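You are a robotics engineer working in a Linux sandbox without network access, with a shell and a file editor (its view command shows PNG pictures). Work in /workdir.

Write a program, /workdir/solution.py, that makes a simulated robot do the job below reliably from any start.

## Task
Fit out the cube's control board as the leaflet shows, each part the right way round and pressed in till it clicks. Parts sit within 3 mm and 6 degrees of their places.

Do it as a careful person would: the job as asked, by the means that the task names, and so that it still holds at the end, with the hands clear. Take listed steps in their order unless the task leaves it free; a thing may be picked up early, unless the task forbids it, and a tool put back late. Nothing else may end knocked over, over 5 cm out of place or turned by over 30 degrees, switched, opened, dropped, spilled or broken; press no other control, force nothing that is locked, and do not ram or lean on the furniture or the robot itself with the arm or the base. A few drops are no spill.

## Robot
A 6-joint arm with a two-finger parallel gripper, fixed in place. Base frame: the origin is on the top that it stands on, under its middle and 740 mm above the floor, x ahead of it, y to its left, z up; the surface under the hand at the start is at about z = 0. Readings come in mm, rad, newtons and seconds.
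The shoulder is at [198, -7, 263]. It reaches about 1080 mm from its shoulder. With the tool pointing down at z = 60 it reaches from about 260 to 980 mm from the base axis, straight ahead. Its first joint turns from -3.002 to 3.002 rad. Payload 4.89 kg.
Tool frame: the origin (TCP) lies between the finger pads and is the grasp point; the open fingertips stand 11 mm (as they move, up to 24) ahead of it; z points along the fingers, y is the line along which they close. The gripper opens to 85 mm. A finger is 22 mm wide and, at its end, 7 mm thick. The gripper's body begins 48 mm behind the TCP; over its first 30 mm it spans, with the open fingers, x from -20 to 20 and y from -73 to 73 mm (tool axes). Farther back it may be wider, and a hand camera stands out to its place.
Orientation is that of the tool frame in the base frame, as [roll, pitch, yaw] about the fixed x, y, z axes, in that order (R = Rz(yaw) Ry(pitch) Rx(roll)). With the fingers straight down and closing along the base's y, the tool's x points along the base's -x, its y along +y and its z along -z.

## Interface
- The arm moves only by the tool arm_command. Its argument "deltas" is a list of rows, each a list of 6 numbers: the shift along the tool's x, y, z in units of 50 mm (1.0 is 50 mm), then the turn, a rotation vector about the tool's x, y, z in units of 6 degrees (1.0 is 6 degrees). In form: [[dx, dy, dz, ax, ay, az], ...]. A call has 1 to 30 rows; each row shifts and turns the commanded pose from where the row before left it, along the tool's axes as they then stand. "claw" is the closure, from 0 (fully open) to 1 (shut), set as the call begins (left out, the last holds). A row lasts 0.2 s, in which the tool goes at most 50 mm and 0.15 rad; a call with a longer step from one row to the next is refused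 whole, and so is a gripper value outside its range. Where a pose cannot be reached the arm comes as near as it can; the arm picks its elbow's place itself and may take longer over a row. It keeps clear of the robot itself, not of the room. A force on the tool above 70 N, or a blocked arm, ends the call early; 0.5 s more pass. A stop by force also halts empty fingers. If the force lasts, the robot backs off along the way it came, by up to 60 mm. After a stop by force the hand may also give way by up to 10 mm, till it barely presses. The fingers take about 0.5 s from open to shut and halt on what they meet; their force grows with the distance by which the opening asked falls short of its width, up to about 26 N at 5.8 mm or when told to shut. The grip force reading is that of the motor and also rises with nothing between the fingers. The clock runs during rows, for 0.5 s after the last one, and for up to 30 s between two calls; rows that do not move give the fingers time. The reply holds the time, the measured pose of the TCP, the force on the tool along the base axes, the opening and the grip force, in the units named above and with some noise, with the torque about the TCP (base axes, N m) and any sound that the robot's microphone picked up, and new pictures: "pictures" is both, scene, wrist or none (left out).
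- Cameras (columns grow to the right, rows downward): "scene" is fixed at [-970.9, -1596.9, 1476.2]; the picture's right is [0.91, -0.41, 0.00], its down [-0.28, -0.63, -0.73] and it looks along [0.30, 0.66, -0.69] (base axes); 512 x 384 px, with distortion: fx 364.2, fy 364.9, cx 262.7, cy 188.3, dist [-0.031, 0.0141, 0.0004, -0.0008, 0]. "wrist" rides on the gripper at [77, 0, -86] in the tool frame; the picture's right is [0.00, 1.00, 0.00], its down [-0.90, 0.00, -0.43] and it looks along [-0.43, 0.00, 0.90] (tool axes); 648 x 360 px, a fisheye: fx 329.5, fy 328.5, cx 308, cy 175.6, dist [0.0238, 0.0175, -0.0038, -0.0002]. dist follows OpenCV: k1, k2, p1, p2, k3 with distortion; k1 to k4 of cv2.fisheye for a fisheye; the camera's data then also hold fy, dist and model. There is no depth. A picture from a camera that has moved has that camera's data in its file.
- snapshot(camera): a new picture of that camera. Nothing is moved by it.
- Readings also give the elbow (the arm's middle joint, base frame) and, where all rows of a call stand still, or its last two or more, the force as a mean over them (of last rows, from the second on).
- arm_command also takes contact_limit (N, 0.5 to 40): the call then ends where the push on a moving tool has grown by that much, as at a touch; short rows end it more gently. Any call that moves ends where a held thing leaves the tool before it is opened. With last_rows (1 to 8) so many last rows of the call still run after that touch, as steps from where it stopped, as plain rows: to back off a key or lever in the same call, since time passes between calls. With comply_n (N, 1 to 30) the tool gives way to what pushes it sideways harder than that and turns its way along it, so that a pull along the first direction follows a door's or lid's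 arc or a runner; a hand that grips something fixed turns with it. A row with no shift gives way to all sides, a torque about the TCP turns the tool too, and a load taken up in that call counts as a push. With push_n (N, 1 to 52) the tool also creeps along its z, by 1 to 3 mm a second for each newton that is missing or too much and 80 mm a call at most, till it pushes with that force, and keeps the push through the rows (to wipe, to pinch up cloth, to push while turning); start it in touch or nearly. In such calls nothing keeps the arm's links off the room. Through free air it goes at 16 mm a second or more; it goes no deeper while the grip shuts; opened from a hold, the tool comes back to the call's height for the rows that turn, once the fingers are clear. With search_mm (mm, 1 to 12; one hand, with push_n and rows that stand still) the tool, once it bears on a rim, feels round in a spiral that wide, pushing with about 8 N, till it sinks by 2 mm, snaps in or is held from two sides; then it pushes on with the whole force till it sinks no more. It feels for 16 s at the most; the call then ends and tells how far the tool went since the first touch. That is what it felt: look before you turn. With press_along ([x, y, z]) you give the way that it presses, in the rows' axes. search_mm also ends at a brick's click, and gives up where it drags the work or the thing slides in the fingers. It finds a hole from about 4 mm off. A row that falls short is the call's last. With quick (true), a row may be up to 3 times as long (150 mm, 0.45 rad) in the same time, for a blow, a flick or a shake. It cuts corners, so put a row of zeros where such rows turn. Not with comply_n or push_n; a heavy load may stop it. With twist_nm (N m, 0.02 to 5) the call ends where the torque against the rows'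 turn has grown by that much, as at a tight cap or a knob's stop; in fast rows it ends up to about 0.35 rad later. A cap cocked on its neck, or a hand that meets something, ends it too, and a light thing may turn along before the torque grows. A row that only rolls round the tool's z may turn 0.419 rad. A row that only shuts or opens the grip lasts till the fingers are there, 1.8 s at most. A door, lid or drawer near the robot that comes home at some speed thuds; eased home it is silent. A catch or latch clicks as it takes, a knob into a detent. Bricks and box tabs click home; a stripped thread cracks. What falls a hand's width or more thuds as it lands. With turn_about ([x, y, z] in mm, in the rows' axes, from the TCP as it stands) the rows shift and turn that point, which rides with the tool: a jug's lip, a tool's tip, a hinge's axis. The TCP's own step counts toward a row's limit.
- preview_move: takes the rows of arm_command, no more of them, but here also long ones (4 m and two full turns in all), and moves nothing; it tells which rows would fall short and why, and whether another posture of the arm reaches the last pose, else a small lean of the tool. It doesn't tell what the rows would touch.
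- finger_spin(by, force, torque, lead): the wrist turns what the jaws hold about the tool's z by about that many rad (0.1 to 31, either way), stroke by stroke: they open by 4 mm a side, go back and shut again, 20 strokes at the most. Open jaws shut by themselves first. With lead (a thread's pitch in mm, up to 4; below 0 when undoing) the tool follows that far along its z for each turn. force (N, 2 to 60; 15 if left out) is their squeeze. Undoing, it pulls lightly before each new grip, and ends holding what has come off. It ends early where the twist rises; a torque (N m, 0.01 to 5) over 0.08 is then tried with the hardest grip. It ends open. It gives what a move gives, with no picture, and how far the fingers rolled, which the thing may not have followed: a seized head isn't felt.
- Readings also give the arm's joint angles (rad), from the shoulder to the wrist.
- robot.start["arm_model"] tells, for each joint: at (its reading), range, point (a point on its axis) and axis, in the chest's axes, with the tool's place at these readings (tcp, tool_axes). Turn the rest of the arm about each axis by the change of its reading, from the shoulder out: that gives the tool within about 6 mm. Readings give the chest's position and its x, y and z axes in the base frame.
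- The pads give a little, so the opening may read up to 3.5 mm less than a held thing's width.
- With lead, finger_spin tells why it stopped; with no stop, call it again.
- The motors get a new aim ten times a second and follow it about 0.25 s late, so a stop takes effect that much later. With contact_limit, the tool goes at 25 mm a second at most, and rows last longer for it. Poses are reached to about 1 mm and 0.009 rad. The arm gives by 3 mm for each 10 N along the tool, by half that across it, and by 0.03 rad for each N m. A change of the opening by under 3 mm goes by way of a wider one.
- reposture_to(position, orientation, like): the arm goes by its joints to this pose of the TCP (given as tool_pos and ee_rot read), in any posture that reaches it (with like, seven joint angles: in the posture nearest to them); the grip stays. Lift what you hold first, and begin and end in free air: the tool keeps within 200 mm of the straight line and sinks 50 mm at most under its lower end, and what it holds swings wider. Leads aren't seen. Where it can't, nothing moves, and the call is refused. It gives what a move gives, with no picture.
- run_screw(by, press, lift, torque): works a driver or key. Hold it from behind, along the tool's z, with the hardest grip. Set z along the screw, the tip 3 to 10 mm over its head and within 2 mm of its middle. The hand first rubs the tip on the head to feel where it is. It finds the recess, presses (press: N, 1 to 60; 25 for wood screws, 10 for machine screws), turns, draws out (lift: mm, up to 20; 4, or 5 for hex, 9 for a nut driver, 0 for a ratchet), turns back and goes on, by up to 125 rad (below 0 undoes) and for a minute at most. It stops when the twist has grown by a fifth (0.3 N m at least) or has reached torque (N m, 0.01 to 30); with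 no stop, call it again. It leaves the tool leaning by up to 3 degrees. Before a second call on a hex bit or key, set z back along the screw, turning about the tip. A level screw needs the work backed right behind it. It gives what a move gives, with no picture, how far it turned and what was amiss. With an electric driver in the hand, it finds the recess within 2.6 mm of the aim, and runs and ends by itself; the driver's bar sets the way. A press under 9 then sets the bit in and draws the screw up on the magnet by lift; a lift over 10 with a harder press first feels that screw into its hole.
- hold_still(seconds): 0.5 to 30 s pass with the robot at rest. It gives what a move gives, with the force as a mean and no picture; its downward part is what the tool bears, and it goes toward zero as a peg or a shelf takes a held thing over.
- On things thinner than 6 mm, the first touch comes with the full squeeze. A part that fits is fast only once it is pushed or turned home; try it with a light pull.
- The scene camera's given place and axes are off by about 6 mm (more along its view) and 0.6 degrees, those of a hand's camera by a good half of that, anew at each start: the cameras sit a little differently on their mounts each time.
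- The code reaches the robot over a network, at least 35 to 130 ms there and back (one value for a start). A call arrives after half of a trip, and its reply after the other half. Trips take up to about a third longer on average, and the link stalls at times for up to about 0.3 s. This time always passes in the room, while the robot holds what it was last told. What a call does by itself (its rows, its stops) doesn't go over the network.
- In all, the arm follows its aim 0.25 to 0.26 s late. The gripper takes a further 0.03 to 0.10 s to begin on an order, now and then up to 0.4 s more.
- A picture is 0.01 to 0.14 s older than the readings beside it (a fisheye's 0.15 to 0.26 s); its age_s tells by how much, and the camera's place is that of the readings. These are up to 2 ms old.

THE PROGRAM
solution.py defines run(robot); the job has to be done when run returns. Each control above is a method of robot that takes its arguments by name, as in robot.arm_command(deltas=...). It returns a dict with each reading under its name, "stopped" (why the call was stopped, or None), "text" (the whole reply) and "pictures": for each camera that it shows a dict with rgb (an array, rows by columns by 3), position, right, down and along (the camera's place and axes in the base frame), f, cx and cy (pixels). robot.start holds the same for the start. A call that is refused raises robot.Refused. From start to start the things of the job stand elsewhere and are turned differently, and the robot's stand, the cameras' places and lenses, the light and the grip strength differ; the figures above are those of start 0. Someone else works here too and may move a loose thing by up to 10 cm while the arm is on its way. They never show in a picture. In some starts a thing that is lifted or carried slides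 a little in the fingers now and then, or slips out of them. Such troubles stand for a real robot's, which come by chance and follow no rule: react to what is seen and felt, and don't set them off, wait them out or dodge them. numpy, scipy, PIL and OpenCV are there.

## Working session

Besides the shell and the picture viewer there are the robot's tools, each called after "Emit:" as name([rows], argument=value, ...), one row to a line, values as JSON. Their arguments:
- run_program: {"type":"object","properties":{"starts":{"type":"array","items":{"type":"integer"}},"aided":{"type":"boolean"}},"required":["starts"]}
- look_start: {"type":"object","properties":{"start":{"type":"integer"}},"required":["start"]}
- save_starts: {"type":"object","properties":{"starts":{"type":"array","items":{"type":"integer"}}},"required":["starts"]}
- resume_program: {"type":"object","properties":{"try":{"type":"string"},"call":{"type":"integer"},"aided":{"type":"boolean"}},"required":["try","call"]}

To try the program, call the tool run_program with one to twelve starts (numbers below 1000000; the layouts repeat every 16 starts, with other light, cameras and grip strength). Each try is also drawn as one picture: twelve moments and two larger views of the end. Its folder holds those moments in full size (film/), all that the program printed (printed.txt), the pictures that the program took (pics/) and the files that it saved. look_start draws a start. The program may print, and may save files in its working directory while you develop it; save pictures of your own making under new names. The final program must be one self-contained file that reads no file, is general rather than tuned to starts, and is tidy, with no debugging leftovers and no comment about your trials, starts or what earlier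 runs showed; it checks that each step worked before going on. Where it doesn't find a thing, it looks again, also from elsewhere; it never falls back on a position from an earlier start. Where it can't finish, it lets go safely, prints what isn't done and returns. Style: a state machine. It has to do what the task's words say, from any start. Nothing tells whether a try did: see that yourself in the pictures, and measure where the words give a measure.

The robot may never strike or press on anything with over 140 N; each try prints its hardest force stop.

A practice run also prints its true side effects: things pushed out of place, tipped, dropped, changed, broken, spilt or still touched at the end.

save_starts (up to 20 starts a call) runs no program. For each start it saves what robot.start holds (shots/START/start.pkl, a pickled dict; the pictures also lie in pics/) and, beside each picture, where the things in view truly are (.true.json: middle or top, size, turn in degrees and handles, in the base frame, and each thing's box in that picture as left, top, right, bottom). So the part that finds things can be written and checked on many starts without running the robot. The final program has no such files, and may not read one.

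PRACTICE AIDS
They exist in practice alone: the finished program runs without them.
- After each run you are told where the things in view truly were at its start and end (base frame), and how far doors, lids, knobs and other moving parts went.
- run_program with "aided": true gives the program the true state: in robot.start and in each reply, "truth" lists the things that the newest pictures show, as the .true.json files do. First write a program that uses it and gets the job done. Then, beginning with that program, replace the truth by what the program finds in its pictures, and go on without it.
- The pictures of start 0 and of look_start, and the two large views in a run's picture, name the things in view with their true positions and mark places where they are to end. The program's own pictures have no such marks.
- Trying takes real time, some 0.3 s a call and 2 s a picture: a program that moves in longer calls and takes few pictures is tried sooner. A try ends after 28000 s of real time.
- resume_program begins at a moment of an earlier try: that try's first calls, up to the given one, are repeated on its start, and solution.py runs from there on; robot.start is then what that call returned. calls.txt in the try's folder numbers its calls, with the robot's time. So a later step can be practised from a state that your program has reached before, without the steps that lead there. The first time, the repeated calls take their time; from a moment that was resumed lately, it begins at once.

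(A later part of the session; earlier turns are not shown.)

```bash
cd /workdir; ls; wc -l src/*; cat build.sh; cat src/40_camera.py
```

```text
__pycache__
build.sh
dev
pics
runs
shots
solution.py
src
start0
   137 src/10_geometry.py
   118 src/20_things.py
    44 src/25_colours.py
   131 src/30_body.py
   209 src/40_camera.py
   525 src/50_finding.py
   195 src/60_room.py
   253 src/70_grasps.py
    69 src/80_arm.py
   491 src/90_job.py
  2172 total
#!/bin/sh
# build.sh [dev-file]: dev/sol.py is the plain program; solution.py gets the dev hooks appended if given
cd /workdir; cat src/*.py > dev/sol.py; cat src/*.py $1 > solution.py; python -m py_compile solution.py


# ------------------------------------------------------------------------------------ pictures

def local_mean(image, weights, reach, fallback=1e-3):
    """For each pixel, the weighted mean of the image within about reach pixels of it."""
    size, shrink = image.shape[1::-1], min(2 / reach, 1)
    sums = cv2.resize(np.dstack([image * weights[..., None], weights]), None, None, shrink, shrink, cv2.INTER_AREA)
    sums = blur(sums, reach * shrink) + F32(fallback) * sums.mean((0, 1))
    return cv2.resize(sums[..., :3] / sums[..., 3:], size)


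class Picture:
    """A wrist picture. lens holds the corrections of the camera's mount and optics, shared by all."""

    def __init__(self, data, lens, tool, joints, opening):
        self.data, self.lens, self.tool, self.joints, self.opening = data, lens, tool, joints, opening

    def camera(self, lens=None):
        lens = self.lens if lens is None else lens
        return self.tool @ CAMERA @ twisted(lens[:3], lens[3:6] / 100)

    @property
    def eye(self):
        return self.camera()[:3, 3]

    def project(self, points, lens=None):
        lens, data = self.lens if lens is None else lens, self.data
        seen = apply(inverse(self.camera(lens)), points)
        off_axis = np.maximum(length(seen[..., :2]), 1e-9)
        angle = np.minimum(np.arctan2(off_axis, seen[..., 2]), 1.7)
        spread = angle * (np.polyval([*data['dist'][::-1], 1], angle ** 2) + lens[9] / 100 * angle ** 2)
        focal = np.array([data['f'], data['fy']]) + lens[6]
        return seen[..., :2] * (spread / off_axis)[..., None] * focal + (data['cx'] + lens[7], data['cy'] + lens[8])

    def sample(self, points):
        """The colours at a grid of points, and where these aren't hidden by the robot."""
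        pixels = self.project(points).astype(F32)
        colours = cv2.remap(self.colours, pixels, None, cv2.INTER_CUBIC, borderMode=cv2.BORDER_REPLICATE)
        return np.maximum(colours, 0), cv2.remap(self.unhidden, pixels, None, cv2.INTER_NEAREST).astype(F32)

    def shows(self, points):
        pixels = self.project(points).astype(F32).reshape(1, -1, 2)
        return cv2.remap(self.unhidden, pixels, None, cv2.INTER_NEAREST).reshape(np.shape(points)[:-1]) > 0

    def unhidden(self):
        mask = np.ones(self.data['rgb'].shape[:2], np.uint8)
        bodies = [(self.tool, solid) for solid in finger_solids(self.opening)] + [(np.eye(4), solid) for solid in STAND.solids[:2]]
        for pose, solid in bodies:
            outline = self.project(apply(pose, surface_points(solid, max(np.subtract(solid.high, solid.low)) / 4)))
            cv2.fillConvexPoly(mask, cv2.convexHull(outline.round().astype(np.int32)), 0)
        centres = np.vstack([link_centres(self.joints), MAST_CENTRES])
        radii = np.r_[LINK_RADII, np.full(len(MAST_CENTRES), MAST_RADIUS + 8)]
        sizes = self.data['f'] * 1.1 * np.arcsin(np.minimum(radii / length(centres - self.eye), 1))
        ahead = apply(inverse(self.camera()), centres)[:, 2] > 0
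        for pixel, size in zip(self.project(centres[ahead]).astype(int), sizes[ahead]):
            cv2.circle(mask, pixel.tolist(), int(size), 0, -1)
        return cv2.erode(mask, np.ones((3, 3) if self.lens.any() else (15, 15)), borderValue=0)

    def colours(self):
        """The picture with its colour cast and its wide shadows evened out, so that the table has its usual colour."""
        pixels = self.data['rgb'].astype(F32)
        red, green, blue = np.moveaxis(np.log(blur(pixels, 1) + 1), -1, 0)
        table = (abs(blue - red - .4) < .28) & (abs(green - red - .62 * (blue - red)) < .09) & (pixels[..., 1] > 25)
        if table.mean() < .02:
            return pixels
        pixels *= TABLE_COLOUR / np.median(pixels[table], axis=0)
        light = local_mean(pixels, likeness(pixels, 'table') * table, 25, .05)[..., 1:2] / F32(TABLE_COLOUR[1])
        return pixels / np.clip(light, .4, 1.4) ** .8

    def usual_green(self):
        """For each pixel, how green the board is round it."""
        green = likeness(self.colours, 'green') * (self.colours @ GREENNESS > 15) + F32(1e-6)
        return np.maximum(local_mean(self.colours, green, 40) @ GREENNESS, 15)


class Patch:
    """The part of a picture round a point, as a pinhole camera aimed at that point would show it."""

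    def __init__(self, picture, point, radius, step):
        camera = picture.camera()
        self.picture, self.eye, self.step = picture, camera[:3, 3], step
        along = unit(point - self.eye)
        right = unit(np.cross(camera[:3, 1], along))
        self.axes = np.array([right, np.cross(along, right), along])
        self.size = int(2 * radius / step) | 1
        self.focal = length(point - self.eye) / step
        self.slopes = ((np.arange(self.size) - self.size // 2) / self.focal).astype(F32)
        self.rays = grid(self.slopes, self.slopes, 1) @ self.axes
        self.image, self.valid = picture.sample(self.eye + self.rays)
        self.softness = max(.6, .8 * self.focal / picture.data['f'])

    def shades(self):
        return shade_index(self.image)

    def like(self, paint):
        return likeness_table(paint)[self.shades]

    def like_board(self):
        """How like the bare board each pixel is; green parts are greener."""
        pixels = self.picture.project(self.eye + self.rays).astype(F32)
        usual = cv2.remap(self.picture.usual_green, pixels, None, cv2.INTER_LINEAR, borderMode=cv2.BORDER_REPLICATE)
        return self.like('green') * np.clip((1.55 - self.image @ GREENNESS / usual) / .3, 0, 1)

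    def on_level(self, row, column, z):
        ray = self.rays[row, column]
        return self.eye + ray * (z - self.eye[2]) / ray[2]

    def render(self, shape, pose):
        """For each pixel the face of the shape that it shows (3 to a solid, -1 for none), and its depth."""
        eye = apply(inverse(pose), self.eye)
        axes = (self.axes @ pose[:3, :3]).astype(F32)
        right, down, along = axes[:, :, None, None]
        rays = along + right * self.slopes + down * self.slopes[:, None]
        rays[rays == 0] = 1e-9
        corners = (shape.corners - eye) @ axes.T
        pixels = corners[..., :2] / np.maximum(corners[..., 2:], 1) * self.focal + self.size // 2
        firsts, lasts = np.clip([pixels.min(1), pixels.max(1) + 2], 0, self.size).astype(int)
        lows, highs = (np.array([shape.low, shape.high]) - eye).astype(F32)[..., None, None]
        faces = np.full((self.size, self.size), -1)
        depth = np.full(faces.shape, 1e4, F32)
        for i in np.flatnonzero((lasts > firsts).all(1) & (corners[..., 2] > 0).any(1)):
            first, last, low, high = firsts[i], lasts[i], lows[i], highs[i]
            window = np.s_[..., first[1]:last[1], first[0]:last[0]]
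            to_low, to_high = low / rays[window], high / rays[window]
            enter, leave = np.minimum(to_low, to_high), np.maximum(to_low, to_high)
            if shape.solids[i].round:
                (x, y, _), (dx, dy, _) = (low + high) / 2, rays[window]
                square, aside = dx * dx + dy * dy, dx * y - dy * x
                chord = ((high[0] - low[0]) / 2) ** 2 * square - aside ** 2
                chord, nearest = np.sign(chord) * np.sqrt(abs(chord)) / square, (dx * x + dy * y) / square
                enter[0], leave[:2] = nearest - chord, nearest + chord
                enter[1] = np.where(aside > 0, enter[0], 0)
            near = enter.max(0)
            hit = (0 < near) & (near < leave.min(0)) & (near < depth[window])
            np.copyto(depth[window], near, where=hit)
            np.copyto(faces[window], 3 * i + np.where(enter[2] == near, 2, enter[1] == near), where=hit)
        return faces, depth

    def imitate(self, faces, slack=0.):
        """The picture that these faces would give: small ones in one colour each, large ones and the ground shaded."""
        index, fringe = faces + 1, np.ones((int(3 * self.softness + 2 * slack / self.step) | 1,) * 2)
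        areas = np.maximum(np.bincount(index.ravel(), self.valid.ravel()), 1)
        colours, shading = np.zeros((len(areas), 3), F32), np.zeros_like(self.image)
        plain = np.ones((len(areas), 1), F32)
        for face in np.flatnonzero(areas * self.step ** 2 > 80):
            core = cv2.erode((index == face).astype(F32), fringe) * self.valid
            if core.sum() * self.step ** 2 > 50:
                reach = max(((3 if face else 1.3) + 2 * slack) / self.step, 2.5 * self.softness)
                np.copyto(shading, local_mean(self.image, core, reach), where=(index == face)[..., None])
                plain[face] = 0
        imitation = shading
        for _ in range(3):
            rest = ((self.image - imitation) * self.valid[..., None]).reshape(-1, 3)
            colours += plain * np.stack([np.bincount(index.ravel(), channel) / areas for channel in rest.T], 1)
            imitation = blur(np.maximum(colours, 0)[index] + shading, self.softness)
        return imitation

    def clarity(self, shape, pose):
        """The share of the contrast in and round the shape that it explains."""
        faces = self.render(shape, pose)[0]
        near = cv2.dilate((faces >= 0).astype(F32), np.ones((int(4 / self.step) | 1,) * 2)) * self.valid > 0
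        if not near.any():
            return 0.
        contrast = self.image[near].var(0).sum()
        return (contrast - np.square(self.image - self.imitate(faces))[near].mean(0).sum()) / (contrast + 150)

    def pull(self, shape, pose, frame, slack):
        """Normal equations for the shift and turn (about frame) that lay the shape's edges on the picture's."""
        faces, depth = self.render(shape, pose)
        extra = slack / self.step
        width = np.hypot(extra, self.softness)
        imitation = blur(self.imitate(faces, slack), extra)
        error = blur(self.image, extra) - imitation
        across, down = (cv2.Sobel(imitation, -1, 1 - k, k) / F32(8 * self.step) for k in (0, 1))
        contrast = blur((across ** 2 + down ** 2).sum(2), 2.5 * width)
        weight = self.valid / (contrast + 150) / (1 + (error ** 2).sum(2) / (contrast * (.5 + 2 * slack) + 200))
        depth = cv2.erode(depth, np.ones((int(4 * width) | 1,) * 2))
        used = depth < 1e4
        used[::2] = used[:, ::2] = False
        levers = apply(inverse(frame), self.eye + self.rays[used] * depth[used, None])
        right, below = (np.c_[np.broadcast_to(axis, levers.shape), np.cross(levers, axis)]
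                        for axis in self.axes[:2] @ frame[:3, :3])
        slope = -(across[used][..., None] * right[:, None] + down[used][..., None] * below[:, None]).reshape(-1, 6)
        weighted = slope.T * np.repeat(weight[used], 3) * 12 * self.step ** 2
        return weighted @ slope, weighted @ error[used].ravel()


def fine_patch(picture, shape, pose):
    middle = apply(pose, shape.middle)
    return Patch(picture, middle, shape.radius + 4, max(length(middle - picture.eye) / 850, shape.radius / 110))


def refine(shape, pose, patches, play, axes=np.eye(4), slacks=(1., .6, .3, .15, .15)):
    """Fits a pose to the patches. play: how far it may be off along and about the axes (mm, degrees)."""
    frame = axes.copy()
    frame[:3, 3] = apply(pose, shape.middle)
    stiffness = np.diag(np.maximum(np.r_[play[:3], np.radians(play[3:])], 1e-5) ** -2.)
    local, change = inverse(frame) @ pose, np.zeros(6)
    for slack in slacks:
        pulls = [patch.pull(shape, pose, frame @ shifted(*change[:3]), slack) for patch in patches]
        step = np.linalg.solve(sum(p[0] for p in pulls) + stiffness, sum(p[1] for p in pulls) - stiffness @ change)
        change += 1.25 * step / max(1, length(step[:3]) / 1.5, length(step[3:]) / .1)
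        pose = frame @ twisted(change[:3], change[3:]) @ local
    return pose
```

```bash
cd /workdir; cat src/50_finding.py
```

```text
# ------------------------------------------------------------------------------ finding things

Place = namedtuple('Place', 'kind x y')
PLACES = [Place(kind, *place) for kind in KINDS for place in kind.places]


@dataclass(eq=False)
class Part:
    """A loose part as it was seen: how far its pose may be off, how well it fitted and what area it explained."""
    kind: Kind
    pose: np.ndarray
    doubt: float = 0.
    quality: float = 1.
    area: float = 0.
    jammed: bool = False  # in a socket
    wedged: bool = False  # in the holder

    @property
    def middle(self):
        return apply(self.pose, self.kind.shape.middle)

    def gap(self, point):
        return self.kind.shape.gaps(apply(inverse(self.pose), point))


class Scene:
    """What is known about where things are."""

    def __init__(self):
        self.table = self.board = self.holder = self.leaflet = None
        self.loose, self.false_leads, self.filled = [], [], set()

    def socket_pose(self, place, board=None):
        return (self.board if board is None else board) @ shifted(place.x, place.y, BOARD_TOP)

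    def seated_pose(self, place):
        return self.socket_pose(place) @ shifted(z=place.kind.seat)

    def things(self, without=None):
        """Shape, pose and doubt of everything on the table."""
        things = [(BOARD, self.board, 0), (HOLDER, self.holder, .3), (LEAFLET, self.leaflet, 4)]
        things += [(part.kind.shape, part.pose, part.doubt) for part in self.loose if part is not without]
        things += [(place.kind.shape, self.seated_pose(place), .3) for place in self.filled if place is not without]
        return [thing for thing in things if thing[1] is not None]

    def on_table(self, points, margin=0.):
        inside = (abs(apply(inverse(self.table), points)[..., :2]) < TABLE_SIZE / 2 - margin).all(-1)
        return inside & (STAND.gaps(points * (1, 1, 0) + 10 * UP) > 0)

    def in_sight(self, picture, points):
        """Whether a picture shows these points of the table from well above, with no leaflet before them."""
        lines = picture.eye - points
        seen = picture.shows(points) & self.on_table(points, -10) & (lines[..., 2] > .55 * length(lines))
        if self.leaflet is not None:
            eye, ends = apply(inverse(self.leaflet), picture.eye), apply(inverse(self.leaflet), points)
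            crossing = eye + (ends - eye) * eye[1] / (eye[1] - ends[..., 1:2])
            seen &= (eye[1] * ends[..., 1] > 0) | (LEAFLET.gaps(crossing) > 12)
        return seen

    def room_round(self, part):
        return min([40] + [other.gap(part.middle) for other in self.loose if other is not part])

    def vacant(self, kind):
        return [place for place in PLACES if place.kind is kind and place not in self.filled]

    def missing(self, kind):
        return max(len(self.vacant(kind)) - sum(part.kind is kind for part in self.loose), 0)

    def beside(self, pose, shape, point):
        """How far a point lies outside the outline of the board or the holder."""
        return np.inf if pose is None else (abs(apply(inverse(pose), point)[:2]) - shape.high[0, :2]).max()

    def on_board(self, point, margin=0.):
        return self.beside(self.board, BOARD, point) < margin

    def lies_free(self, found, part):
        """Whether a part was clearly found on the bare table, with nothing that it could lean on."""
        points = apply(found.pose, part.kind.points)
        return found.quality > .35 and points[:, 2].min() < 1 and all(
            shape.gaps(apply(inverse(pose), points)).min() > 1.5 for shape, pose, _ in self.things(part) if shape is not LEAFLET)

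    def is_fitted(self, part):
        return any(place.kind.shape.gaps(apply(inverse(self.seated_pose(place)), part.middle)) < 0 for place in self.filled)

    def socket_holding(self, part):
        """The vacant place in whose socket a part stands, if there is one."""
        for place in self.vacant(part.kind):
            depth = part.pose[2, 3] - self.seated_pose(place)[2, 3]
            if depth < part.kind.travel - 1.5 and same_pose(part.kind, part.pose, shifted(z=depth) @ self.seated_pose(place), 2.5, 12):
                return place

    def levels(self, point):
        """The heights of the surfaces that a part near this point may rest on."""
        levels, covered = [], False
        for pose, shape, tops in ((self.holder, HOLDER, [HOLDER_TOP]), (self.board, BOARD, [BOARD_TOP, BOARD_TOP + 8])):
            outside = self.beside(pose, shape, point)
            levels += tops * int(outside < 8)
            covered |= outside < -12
        return levels if covered else [0.] + levels

    def explained(self, patch, without=None):
        """How well each pixel of a patch fits the table or one of the known things."""
        result = patch.like('table')
        for shape, pose, doubt in self.things(without):
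            offset = patch.axes @ (apply(pose, shape.middle) - patch.eye)
            if length(offset[:2]) > 1.42 * (patch.slopes[-1] * offset[2] + shape.radius):
                continue
            faces, depth = patch.render(shape, pose)
            solids = np.where(patch.eye[2] + depth * patch.rays[..., 2] > -3, faces // 3, -1)
            spread = np.ones((int(2 * (doubt + 1) / patch.step + 2 * patch.softness) | 1,) * 2)
            if shape not in (BOARD, HOLDER, LEAFLET):
                result = np.maximum(result, cv2.dilate((solids >= 0).astype(F32), spread) * F32(.7))
                continue
            for paint in {solid.paint for solid in shape.solids}:
                painted = np.array([solid.paint == paint for solid in shape.solids] + [False], F32)
                like = patch.like_board() if paint == 'green' else patch.like(paint)
                result = np.maximum(result, cv2.dilate(painted[solids], spread) * like)
        return result


def best_placement(evidence, points, rectangles, yaws):
    """Where a pattern of rectangles (value, width, depth, x, y) best fits a map, and how well (1 at most)."""
    step = points[0, 1, 0] - points[0, 0, 0]
    reach = int(max(np.hypot(abs(x) + w / 2, abs(y) + d / 2) for _, w, d, x, y in rectangles) / step) + 1
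    along = np.arange(-reach, reach + 1) * step
    pattern = np.zeros((len(along),) * 2, F32)
    for value, width, depth, x, y in rectangles:
        cover = np.outer(*(np.clip((size / 2 - abs(along - at)) / step + .5, 0, 1) for size, at in ((depth, y), (width, x))))
        pattern += cover * (value - pattern)
    best = (-1, None)
    for yaw in yaws:
        kernel = cv2.warpAffine(pattern, cv2.getRotationMatrix2D((reach, reach), -float(yaw), 1), pattern.shape)
        _, score, _, (column, row) = cv2.minMaxLoc(cv2.filter2D(evidence.astype(F32), -1, kernel, borderType=cv2.BORDER_CONSTANT))
        if score > best[0]:
            best = (score, flat_pose(*points[row, column, :2], yaw))
    return best[1], best[0] / abs(pattern).sum()


def square(middle, reach, step, z):
    return grid(*(np.arange(-reach, reach + 1, step) + at for at in middle[:2]), z)


def find_table(data):
    """The table's pose in a picture of the fixed camera, with its y axis toward the wall."""
    points = square((0, 0), 1600, 10, 0)
    seen = (points - data['position']) @ np.c_[data['right'], data['down'], data['along']]
    slopes = seen[..., :2] / np.maximum(seen[..., 2:], 1)
    stretch = np.polyval([data['dist'][1], data['dist'][0], 1], length(slopes) ** 2)[..., None]
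    pixels = slopes * stretch * (data['f'], data['fy']) + (data['cx'], data['cy'])
    colours = cv2.remap(blur(data['rgb'], .8), pixels.astype(F32), None, cv2.INTER_LINEAR) + 3.
    blueness = np.log(colours[..., 2] / colours[..., 0])
    blue = np.clip((blueness - .04) / .14, 0, 1) * (blueness < 1.1) * (colours[..., 1] > colours[..., 0])
    pose, score = best_placement(blue, points, [(-1, *TABLE_SIZE + 120, 0, 0), (1, *TABLE_SIZE, 0, 0)], range(180))
    if score > .3:
        return pose @ turned('z', 0 if pose[:3, 1] @ pose[:3, 3] > 0 else 180)


BOARD_PATTERN = [(-1, 330, 210, 0, 0), (1, 290, 170, 0, 0)] + [
    (-2, *(high - low)[:2] + 1, *(high + low)[:2] / 2) for low, high in zip(BOARD.low[2:], BOARD.high[2:])]


def find_board(picture, near=None):
    """The board's rough pose in one picture, by its green and the pattern of its sockets, and how well it fits."""
    def search(points, yaws):
        colours, valid = picture.sample(points)
        red, blue, _ = shade_of(colours)
        return best_placement((2 * np.clip(-np.maximum(red, blue) / .1, 0, 1) - 1) * valid, points, BOARD_PATTERN, yaws)

    if near is None:
        near = search(square(picture.eye, 600, 4, BOARD_TOP + 3), range(0, 360, 3))[0]
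    return search(square(near[:3, 3], 230, 1.5, BOARD_TOP + 3), yaw_of(near) + np.arange(-3, 3.1, .5))


def table_map(scene, pictures, z, paint):
    """A map of the table at height z: -1 where a picture shows bare table, else how like the paint it looks."""
    points = square(scene.table[:3, 3], 730, 3, z)
    bare, painted, looks = np.zeros((3, *points.shape[:2]), F32)
    for picture in pictures:
        colours, valid = picture.sample(points)
        valid *= length(points - picture.eye) < 2 * picture.eye[2]
        bare = np.maximum(bare, likeness(colours, 'table') * valid)
        painted += likeness(colours, paint) * valid
        looks += valid
    return np.where(bare > .5, -1, painted / np.maximum(looks, 1)) * scene.on_table(points, 15), points


def find_leaflet(scene, pictures):
    evidence, points = table_map(scene, pictures, 0, 'white')
    pattern = [(-1, 470, 125, 0, 37.5), (.4, 420, 180, 0, 90), (1.5, 420, 40, 0, 20)]
    pose, score = best_placement(evidence, points, pattern, yaw_of(scene.table) + np.arange(-40, 40.1))
    if score > .3:
        return pose @ LEAFLET_LEAN


def find_holder(scene, pictures):
    evidence, points = table_map(scene, pictures, HOLDER_TOP, 'tray')
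    pose, score = best_placement(evidence, points, [(-.7, 148, 156, 0, 0), (1, 128, 136, 0, 0)], range(0, 180, 3))
    if score > .3:
        return pose


def misfit(shape, pose, patches):
    """How much of the patches' texture the shape leaves unexplained."""
    errors = [length(patch.image - patch.imitate(patch.render(shape, pose)[0])) for patch in patches]
    return sum((np.log1p((error / 12) ** 2) * patch.valid).sum() * patch.step ** 2 for error, patch in zip(errors, patches))


def fit_holder(rough, picture):
    """The holder's exact pose; its pockets tell which way round it is."""
    patches = [Patch(picture, apply(rough, HOLDER.middle), HOLDER.radius + 10, .6)]
    poses = [refine(HOLDER, rough @ turned('z', yaw), patches, (9, 9, 0, 0, 0, 5), slacks=(3, 3, 2, 2, 1, .5, .5))
             for yaw in range(0, 360, 90)]
    return min(poses, key=lambda pose: misfit(HOLDER, pose, patches))


def landmark(scene, place, board):
    """What stands at a place of the board: the part if it is in, else its socket."""
    pose = scene.socket_pose(place, board)
    return (place.kind.shape, pose @ shifted(z=place.kind.seat)) if place in scene.filled else (place.kind.socket, pose)


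def slide_on_green(picture, shape, pose):
    """The pose, up to 7 mm aside, in which a shape best matches what stands out from the board's green."""
    middle = apply(pose, shape.middle)
    patch = Patch(picture, middle, shape.radius + 9, .4)
    paints = np.array([PAINTS[solid.paint][0] for solid in shape.solids + BOARD.solids[:1]], F32)
    solids, reach, centre = patch.render(shape, pose)[0] // 3, 17, patch.size // 2
    pattern = blur((paints @ GREENNESS)[solids], patch.softness)[reach:-reach, reach:-reach]
    column, row = cv2.minMaxLoc(cv2.matchTemplate(patch.image @ GREENNESS, pattern, cv2.TM_CCOEFF_NORMED))[3]
    return shifted(*patch.on_level(centre + row - reach, centre + column - reach, middle[2]) - middle) @ pose


def sight_landmarks(scene, picture, board, rough, most=19, hidden=None):
    """The nearest landmarks in view, as rows of (point on the board, pixel, how clearly it shows)."""
    rows, eye = [], picture.eye
    for shape, pose in sorted((landmark(scene, place, board) for place in PLACES), key=lambda mark: length(mark[1][:3, 3] - eye)):
        line = apply(pose, shape.middle) - eye
        covered = hidden and length(unit(line) - unit(hidden.middle - eye)) < (
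            hidden.kind.shape.radius / length(hidden.middle - eye) + .6 * shape.radius / length(line))
        if len(rows) == most or covered or unit(line)[2] > (-.5 if len(rows) > 3 else -.35) or picture.shows(apply(pose, shape.corners)).mean() < .9:
            continue
        found = slide_on_green(picture, shape, pose) if rough else pose
        patch, axes = fine_patch(picture, shape, found), np.eye(4)
        axes[:3, :3] = patch.axes.T
        found = refine(shape, found, [patch], (4, 4, 0, 0, 0, 0), axes, (.8, .4, .2, .15))
        rows.append((*apply(inverse(board) @ pose, shape.middle), *picture.project(apply(found, shape.middle)),
                     patch.clarity(shape, found)))
    return np.reshape(rows, (-1, 6))


LENS_PLAY = np.array([4, 4, 4, .5, .5, .5, .3, .4, .4, .05])


def solve_board(pictures, sightings, board, calibrate=False):
    """The board's pose that fits the sightings, and the share of them that agree. May set the lens too."""
    def errors(values):
        return np.vstack([picture.project(apply(flat_pose(*values[:3]), rows[:, :3]), values[3:] if calibrate else None) - rows[:, 3:5]
                          for picture, rows in zip(pictures, sightings)])

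    lens = pictures[0].lens if calibrate else []
    values = least_squares(lambda v: np.r_[errors(v).ravel(), .5 * v[3:] / LENS_PLAY[:len(lens)]],
                           np.r_[board[:2, 3], yaw_of(board), lens], loss='soft_l1', f_scale=.4).x
    lens[:] = values[3:]
    agreeing = (length(errors(values)) < 1.8) & (np.vstack(sightings)[:, 5] > .6)
    return flat_pose(*values[:3]), agreeing.sum() / max(len(agreeing), 3)


def calibrate_lens(scene, pictures):
    """Sets the lens by close pictures of the board. Returns the board's exact pose, or None if they don't agree."""
    boards, lens, share = [find_board(picture, scene.board)[0] for picture in pictures], pictures[0].lens, 0
    for _ in range(8):
        sightings = [sight_landmarks(scene, picture, board, rough=share < .9) for picture, board in zip(pictures, boards)]
        if sum(map(len, sightings)) < 12:
            break
        before = lens.copy()
        board, share = solve_board(pictures, sightings, boards[-1], calibrate=True)
        if share > .85 and abs(lens - before).max() < .1:
            return board
        boards = [board] * len(pictures)
    lens[:] = 0


def track_board(scene, picture, board, hidden=None, rough=False):
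    """The exact pose of a board that is about here, or None if the picture doesn't show it so."""
    for roughly in (True, True, False) if rough else (False,):
        sightings = sight_landmarks(scene, picture, board, roughly, 19 if rough else 8, hidden)
        if len(sightings) < 2:
            return None
        board, share = solve_board([picture], [sightings], board)
    return board if share > .6 else None


class Evidence:
    """For each paint, how much each pixel of a patch speaks for it rather than for what is known to be there."""

    def __init__(self, patch, ground):
        self.patch, self.ground, self.maps = patch, ground, {}

    def map(self, paint):
        if paint not in self.maps:
            self.maps[paint] = (self.patch.like(paint) - .8 * self.ground - .15) * self.patch.valid
        return self.maps[paint]

    def masks(self, shape, pose):
        solids = self.patch.render(shape, pose)[0] // 3
        return {paint: np.array([solid.paint == paint for solid in shape.solids] + [False], F32)[solids]
                for paint in {solid.paint for solid in shape.solids}}

    def judge(self, shape, pose):
        """The area (mm2) that the shape explains, and how well it fits, from below 0 to about 0.8."""
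        masks = self.masks(shape, pose)
        inside = sum(masks.values())
        near, far = (cv2.dilate(inside, np.ones((int(3 * self.patch.softness + mm / self.patch.step) | 1,) * 2)) for mm in (1, 7))
        rim = (far - near) * self.patch.valid
        spill = (np.maximum(self.map(shape.solids[0].paint), 0) * rim).sum() / max(rim.sum(), 1)
        total = sum((mask * self.map(paint)).sum() for paint, mask in masks.items())
        return total * self.patch.step ** 2, total / max((inside * (self.patch.valid + 1) / 2).sum(), 1) - spill

    def slide(self, shape, pose):
        """The best score that the shape gets when slid about on its level, and the pose that gets it."""
        masks = self.masks(shape, pose)
        left, top, width, height = cv2.boundingRect((sum(masks.values()) > 0).astype(np.uint8))
        scores = sum(cv2.matchTemplate(self.map(paint), mask[top:top + height, left:left + width], cv2.TM_CCORR)
                     for paint, mask in masks.items())
        _, score, _, (column, row) = cv2.minMaxLoc(scores)
        middle, centre = apply(pose, shape.middle), self.patch.size // 2
        pixel = np.clip((centre + row - top, centre + column - left), 0, self.patch.size - 1)
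        return score, shifted(*self.patch.on_level(*pixel, middle[2]) - middle) @ pose


ON_LEVEL, ANYHOW = (4, 4, 0, 0, 0, 10), (4, 4, 3, 12, 12, 12)


def same_pose(kind, a, b, distance, degrees):
    apart = length(apply(a, kind.shape.middle) - apply(b, kind.shape.middle))
    if kind.body.round:
        return apart < distance and a[:3, 2] @ b[:3, 2] > np.cos(np.radians(degrees))
    return apart < distance and min(angle_between(a @ turn, b) for turn in kind.turns) < degrees


def doubt_from(picture, point):
    return (length(point - picture.eye) / 250) ** 2


def distinct(kind, poses, count, distance, degrees):
    kept = []
    for pose in poses:
        if len(kept) < count and not any(same_pose(kind, pose, other, distance, degrees) for other in kept):
            kept.append(pose)
    return kept


def best_few(kind, trials, count):
    return distinct(kind, [pose for _, pose in sorted(trials, key=lambda trial: -trial[0])], count, 5, 35)


def guess_poses(scene, kind, picture, point, reach, count, without=None, fineness=18):
    """The best few different ways in which a part of this kind could rest on a level near a point."""
    patch = Patch(picture, point, kind.shape.radius + reach, kind.shape.radius / fineness)
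    evidence, trials = Evidence(patch, scene.explained(patch, without)), []
    for level, rest in itertools.product(scene.levels(point), kind.rests):
        x, y, _ = patch.on_level(patch.size // 2, patch.size // 2, level + apply(rest, kind.shape.middle)[2])
        yaws = np.arange(0, 360 / len(kind.turns) if abs(rest[2, 2]) > .99 else 360, 270 / fineness)
        trials += [evidence.slide(kind.shape, shifted(x, y, level) @ turned('z', yaw) @ rest) for yaw in yaws]
    return best_few(kind, trials, count)


def guess_tumbled(scene, part, point, pictures, count):
    """The best few poses near a point, at any height and tilt, by pictures from several sides."""
    shape, trials = part.kind.shape, []
    patches = [Patch(picture, point, shape.radius + 14, shape.radius / 16) for picture in pictures]
    evidences = [Evidence(patch, scene.explained(patch, part)) for patch in patches]
    eyes = np.array([patch.eye for patch in patches])
    for turn in Rotation.from_quat(np.random.default_rng(0).normal(size=(1000, 4))).as_rotvec():
        pose = twisted(point, turn) @ shifted(*-shape.middle)
        scores, poses = zip(*(evidence.slide(shape, pose) for evidence in evidences))
        rays = apply_each(np.array(poses), shape.middle[None]) - eyes[:, None]
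        across = np.eye(3) - rays.swapaxes(1, 2) @ rays / length(rays)[..., None] ** 2
        middle = np.linalg.solve(across.sum(0) + 1e-3 * np.eye(3), (across @ eyes[..., None]).sum(0)[:, 0] + 1e-3 * point)
        agreement = np.maximum(1 - length((across @ (eyes - middle)[..., None])[..., 0]) / shape.radius, 0)
        trials.append((agreement @ scores, shifted(*middle - point) @ pose))
    return best_few(part.kind, trials, count)


def best_match(scene, kind, pictures, poses, without=None, play=ON_LEVEL):
    """Fits each of the poses to the pictures and returns the one that explains them best."""
    shape, middle = kind.shape, apply(poses[0], kind.shape.middle)
    patches = [Patch(picture, middle, shape.radius + 8, max(length(middle - picture.eye) / 750, shape.radius / 100))
               for picture in pictures]
    evidences = [Evidence(patch, scene.explained(patch, without)) for patch in patches]
    matches = []
    for pose in poses:
        for _ in range(1 if play is ON_LEVEL else 3):
            pose = refine(shape, pose, patches, play)
        areas, qualities = zip(*(evidence.judge(shape, pose) for evidence in evidences))
        matches.append(Part(kind, pose, doubt_from(pictures[-1], middle), np.mean(qualities), np.mean(areas)))
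    return max(matches, key=lambda match: match.area * (1 + .12 * min(match.pose[2, 2], 0)) - .6 * misfit(shape, match.pose, patches) / len(patches))


RELAY_PRINT = [(-.5, 18, 10, 0, 0), (1, 13.8, 2.6, 0, 2)] + [  # the maker's name, and under it four words
    (1, width, 2.6, x, -2.3) for width, x in ((3.6, -6.3), (2.2, -1.8), (3.6, 2.8), (2.4, 6.8))]


def relay_lead(pose, picture):
    """How much the print on an upright relay speaks for this pose rather than for the reverse."""
    points = square((0, 0), 12, .2, RELAY.crown[2])
    top = (abs(points[..., :2]) < (9, 6)).all(-1).astype(F32)
    colours, valid = picture.sample(apply(pose, points))
    ink = (colours - local_mean(colours, top, 14)).sum(-1) * top * valid
    return np.subtract(*(best_placement(ink, points, RELAY_PRINT, [yaw])[1] for yaw in (0, 180)))


def regulator_lead(pose, picture):
    """How much the long and the short row of solder on an upright regulator speak for this pose rather than for the reverse."""
    patch, lead = fine_patch(picture, REGULATOR.shape, pose), 0
    faces, depth = patch.render(REGULATOR.shape, pose)
    x, y, _ = np.moveaxis(apply(inverse(pose), patch.eye + patch.rays * depth[..., None]), -1, 0)
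    top = cv2.erode((faces == 2) * patch.valid, np.ones((int(2.5 / patch.step) | 1,) * 2))
    specks = length(patch.image - local_mean(patch.image, top * (abs(abs(x) - 9) > 1), 1.5 / patch.step))
    for side in (-1, 1):
        on_row, beside = (top * (low <= abs(x - 9 * side)) * (abs(x - 9 * side) < high) for low, high in ((0, .7), (1.5, 3)))
        middle, plain = ((specks * mask).sum() / (mask.sum() + 1) for mask in (on_row * (abs(y) < 11), beside))
        ends = on_row * (abs(abs(y) - 15) < 2.3)
        lead -= side * ((specks - (middle + plain) / 2) * ends).sum() * patch.step ** 2 * max(middle - plain, 0) / (middle ** 2 + 25)
    return lead


def locate_part(scene, part, pictures):
    """How a part really lies, by close pictures of where it is thought to be."""
    kind = part.kind
    guesses = guess_poses(scene, kind, pictures[-1], part.middle, 12, 3, part)
    if len(pictures) > 1:
        guesses = guess_poses(scene, kind, pictures[-2], part.middle, 12, 2, part) + guesses
    found = best_match(scene, kind, pictures, distinct(kind, guesses, 5, 3, 20), part)
    found = best_match(scene, kind, pictures, [found.pose, found.pose @ turned('z', 180)], part)
    if len(pictures) > 1 and not scene.lies_free(found, part):
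        guesses = guess_tumbled(scene, part, found.middle, pictures, 5) + [found.pose, part.pose]
        tumbled = best_match(scene, kind, pictures, distinct(kind, guesses, 7, 2, 12), part, ANYHOW)
        tumbled = best_match(scene, kind, pictures, [tumbled.pose, tumbled.pose @ turned('z', 180)], part, ANYHOW)
        if not same_pose(kind, tumbled.pose, found.pose, 1, 5):
            found = tumbled
    lead = {RELAY: relay_lead, REGULATOR: regulator_lead}.get(kind)
    if lead and found.pose[2, 2] > .8 and sum(lead(found.pose, picture) for picture in pictures) < 0:
        found.pose = found.pose @ turned('z', 180)
    turns = [turned('z', yaw) for yaw in range(360)] if kind.body.round else kind.turns
    found.pose = min((found.pose @ turn for turn in turns), key=lambda pose: angle_between(pose, part.pose))
    return found


def between_pads(kind, held):
    """A part's pose in the tool frame once the fingers have squared and centred it."""
    centre = apply(held, kind.shape.corners[0].mean(0))
    closing = unit(held[1, :3] * (1, 1, 0)) if kind.body.round else held[1, :3].round()
    return twisted(centre * (1, 0, 1), np.cross(held[:3, :3] @ closing, (0, 1, 0))) @ shifted(*-centre) @ held


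def slide_in_hand(kind, held, picture):
    """How far a part has slid down in the fingers since it was held like this; it can't be seen from straight above."""
    pose = picture.tool @ held
    patches = [fine_patch(picture, kind.shape, pose)]
    slides = np.arange(0, 7.1, .5) if patches[0].axes[2, 2] > -.9 else [0]
    return min(slides, key=lambda slide: misfit(kind.shape, shifted(z=-slide) @ pose, patches) * (1 + .035 * slide))


def stands_in_socket(scene, place, picture):
    shape, expected = place.kind.shape, shifted(z=2) @ scene.seated_pose(place)
    patch = fine_patch(picture, shape, expected)
    pose = refine(shape, expected, [patch], (.5, .5, 2, 0, 0, 0))
    return misfit(shape, pose, [patch]) < misfit(place.kind.socket, scene.socket_pose(place), [patch])


def still_there(scene, part, picture, within):
    """Whether a picture shows the part this near to where it was."""
    shape = part.kind.shape
    patch = Patch(picture, part.middle, shape.radius + 6, shape.radius / 25)
    evidence = Evidence(patch, scene.explained(patch, part))
    pose = evidence.slide(shape, part.pose)[1]
    return evidence.judge(shape, pose)[1] > -.1 and length(np.cross((pose - part.pose)[:3, 3], patch.axes[2])) < within


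def recheck_parts(scene, picture, but=None):
    """Forgets the loose parts that a picture shows to be gone, and refits those that it shows better than before."""
    for part in list(scene.loose):
        kind, doubt = part.kind, doubt_from(picture, part.middle)
        if part is but or doubt > 4 or scene.in_sight(picture, apply(part.pose, kind.shape.corners[0])).mean() < .8:
            continue
        if doubt < .5 * part.doubt or not still_there(scene, part, picture, 2 + doubt + part.doubt):
            found = best_match(scene, kind, [picture], guess_poses(scene, kind, picture, part.middle, 8, 2, part, 12), part)
            part.pose, part.doubt, part.quality, part.area = found.pose, doubt, found.quality, found.area
        if part.quality < .2 or not scene.vacant(kind):
            scene.loose.remove(part)


def spot_parts(scene, picture, lost=None):
    """Adds the parts that a picture shows where nothing was known to be. Anything strange may be the lost kind of part."""
    def matches(kind, looks, count):
        width = kind.shape.radius / 2.2 / patch.step
        density = blur(looks * strange, width)
        peaks = np.argwhere((density == cv2.dilate(density, np.ones((int(3 * width) | 1,) * 2))) & (density > .17))
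        points = [patch.on_level(*peak, 10) for peak in sorted(peaks, key=lambda peak: -density[tuple(peak)])]
        points = [point for point in points if scene.in_sight(picture, point) and (kind is lost or not scene.on_board(point))]
        return [best_match(scene, kind, [picture], guess_poses(scene, kind, picture, point, 14, 2, fineness=10)) for point in points[:count]]

    def admit(part, least):
        rivals = [other for other in scene.loose if min(part.gap(other.middle), other.gap(part.middle)) < 2 + part.doubt]
        if part.quality > least and all(other.area < part.area for other in rivals):
            scene.loose = [other for other in scene.loose if other not in rivals] + [part]

    height = picture.eye[2]
    patch = Patch(picture, picture.eye * (1, 1, 0) + 10 * UP, 1.5 * height, height / 220)
    strange = ((scene.explained(patch) < .4) * patch.valid).astype(np.uint8)
    _, blobs = cv2.connectedComponents(cv2.morphologyEx(strange, cv2.MORPH_OPEN, np.ones((3, 3))))
    sizes = np.bincount(blobs.ravel()) * patch.step ** 2
    strange = ((sizes > 90) & (sizes < 9000))[blobs] & (blobs > 0)
    found = []
    for kind in KINDS:
        found += matches(kind, np.maximum(patch.like(kind.body.paint), patch.like('charcoal') * (kind is DISPLAY)), 2 * len(scene.vacant(kind)))
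    for part in sorted(found, key=lambda part: -part.area):
        admit(part, .3)
    if lost and scene.missing(lost) and height < 400:
        for part in matches(lost, np.max([patch.like(solid.paint) for solid in lost.shape.solids], 0), 3):
            if scene.missing(lost) and all(length(part.middle - point) > 15 for point in scene.false_leads):
                admit(part, .04)
```

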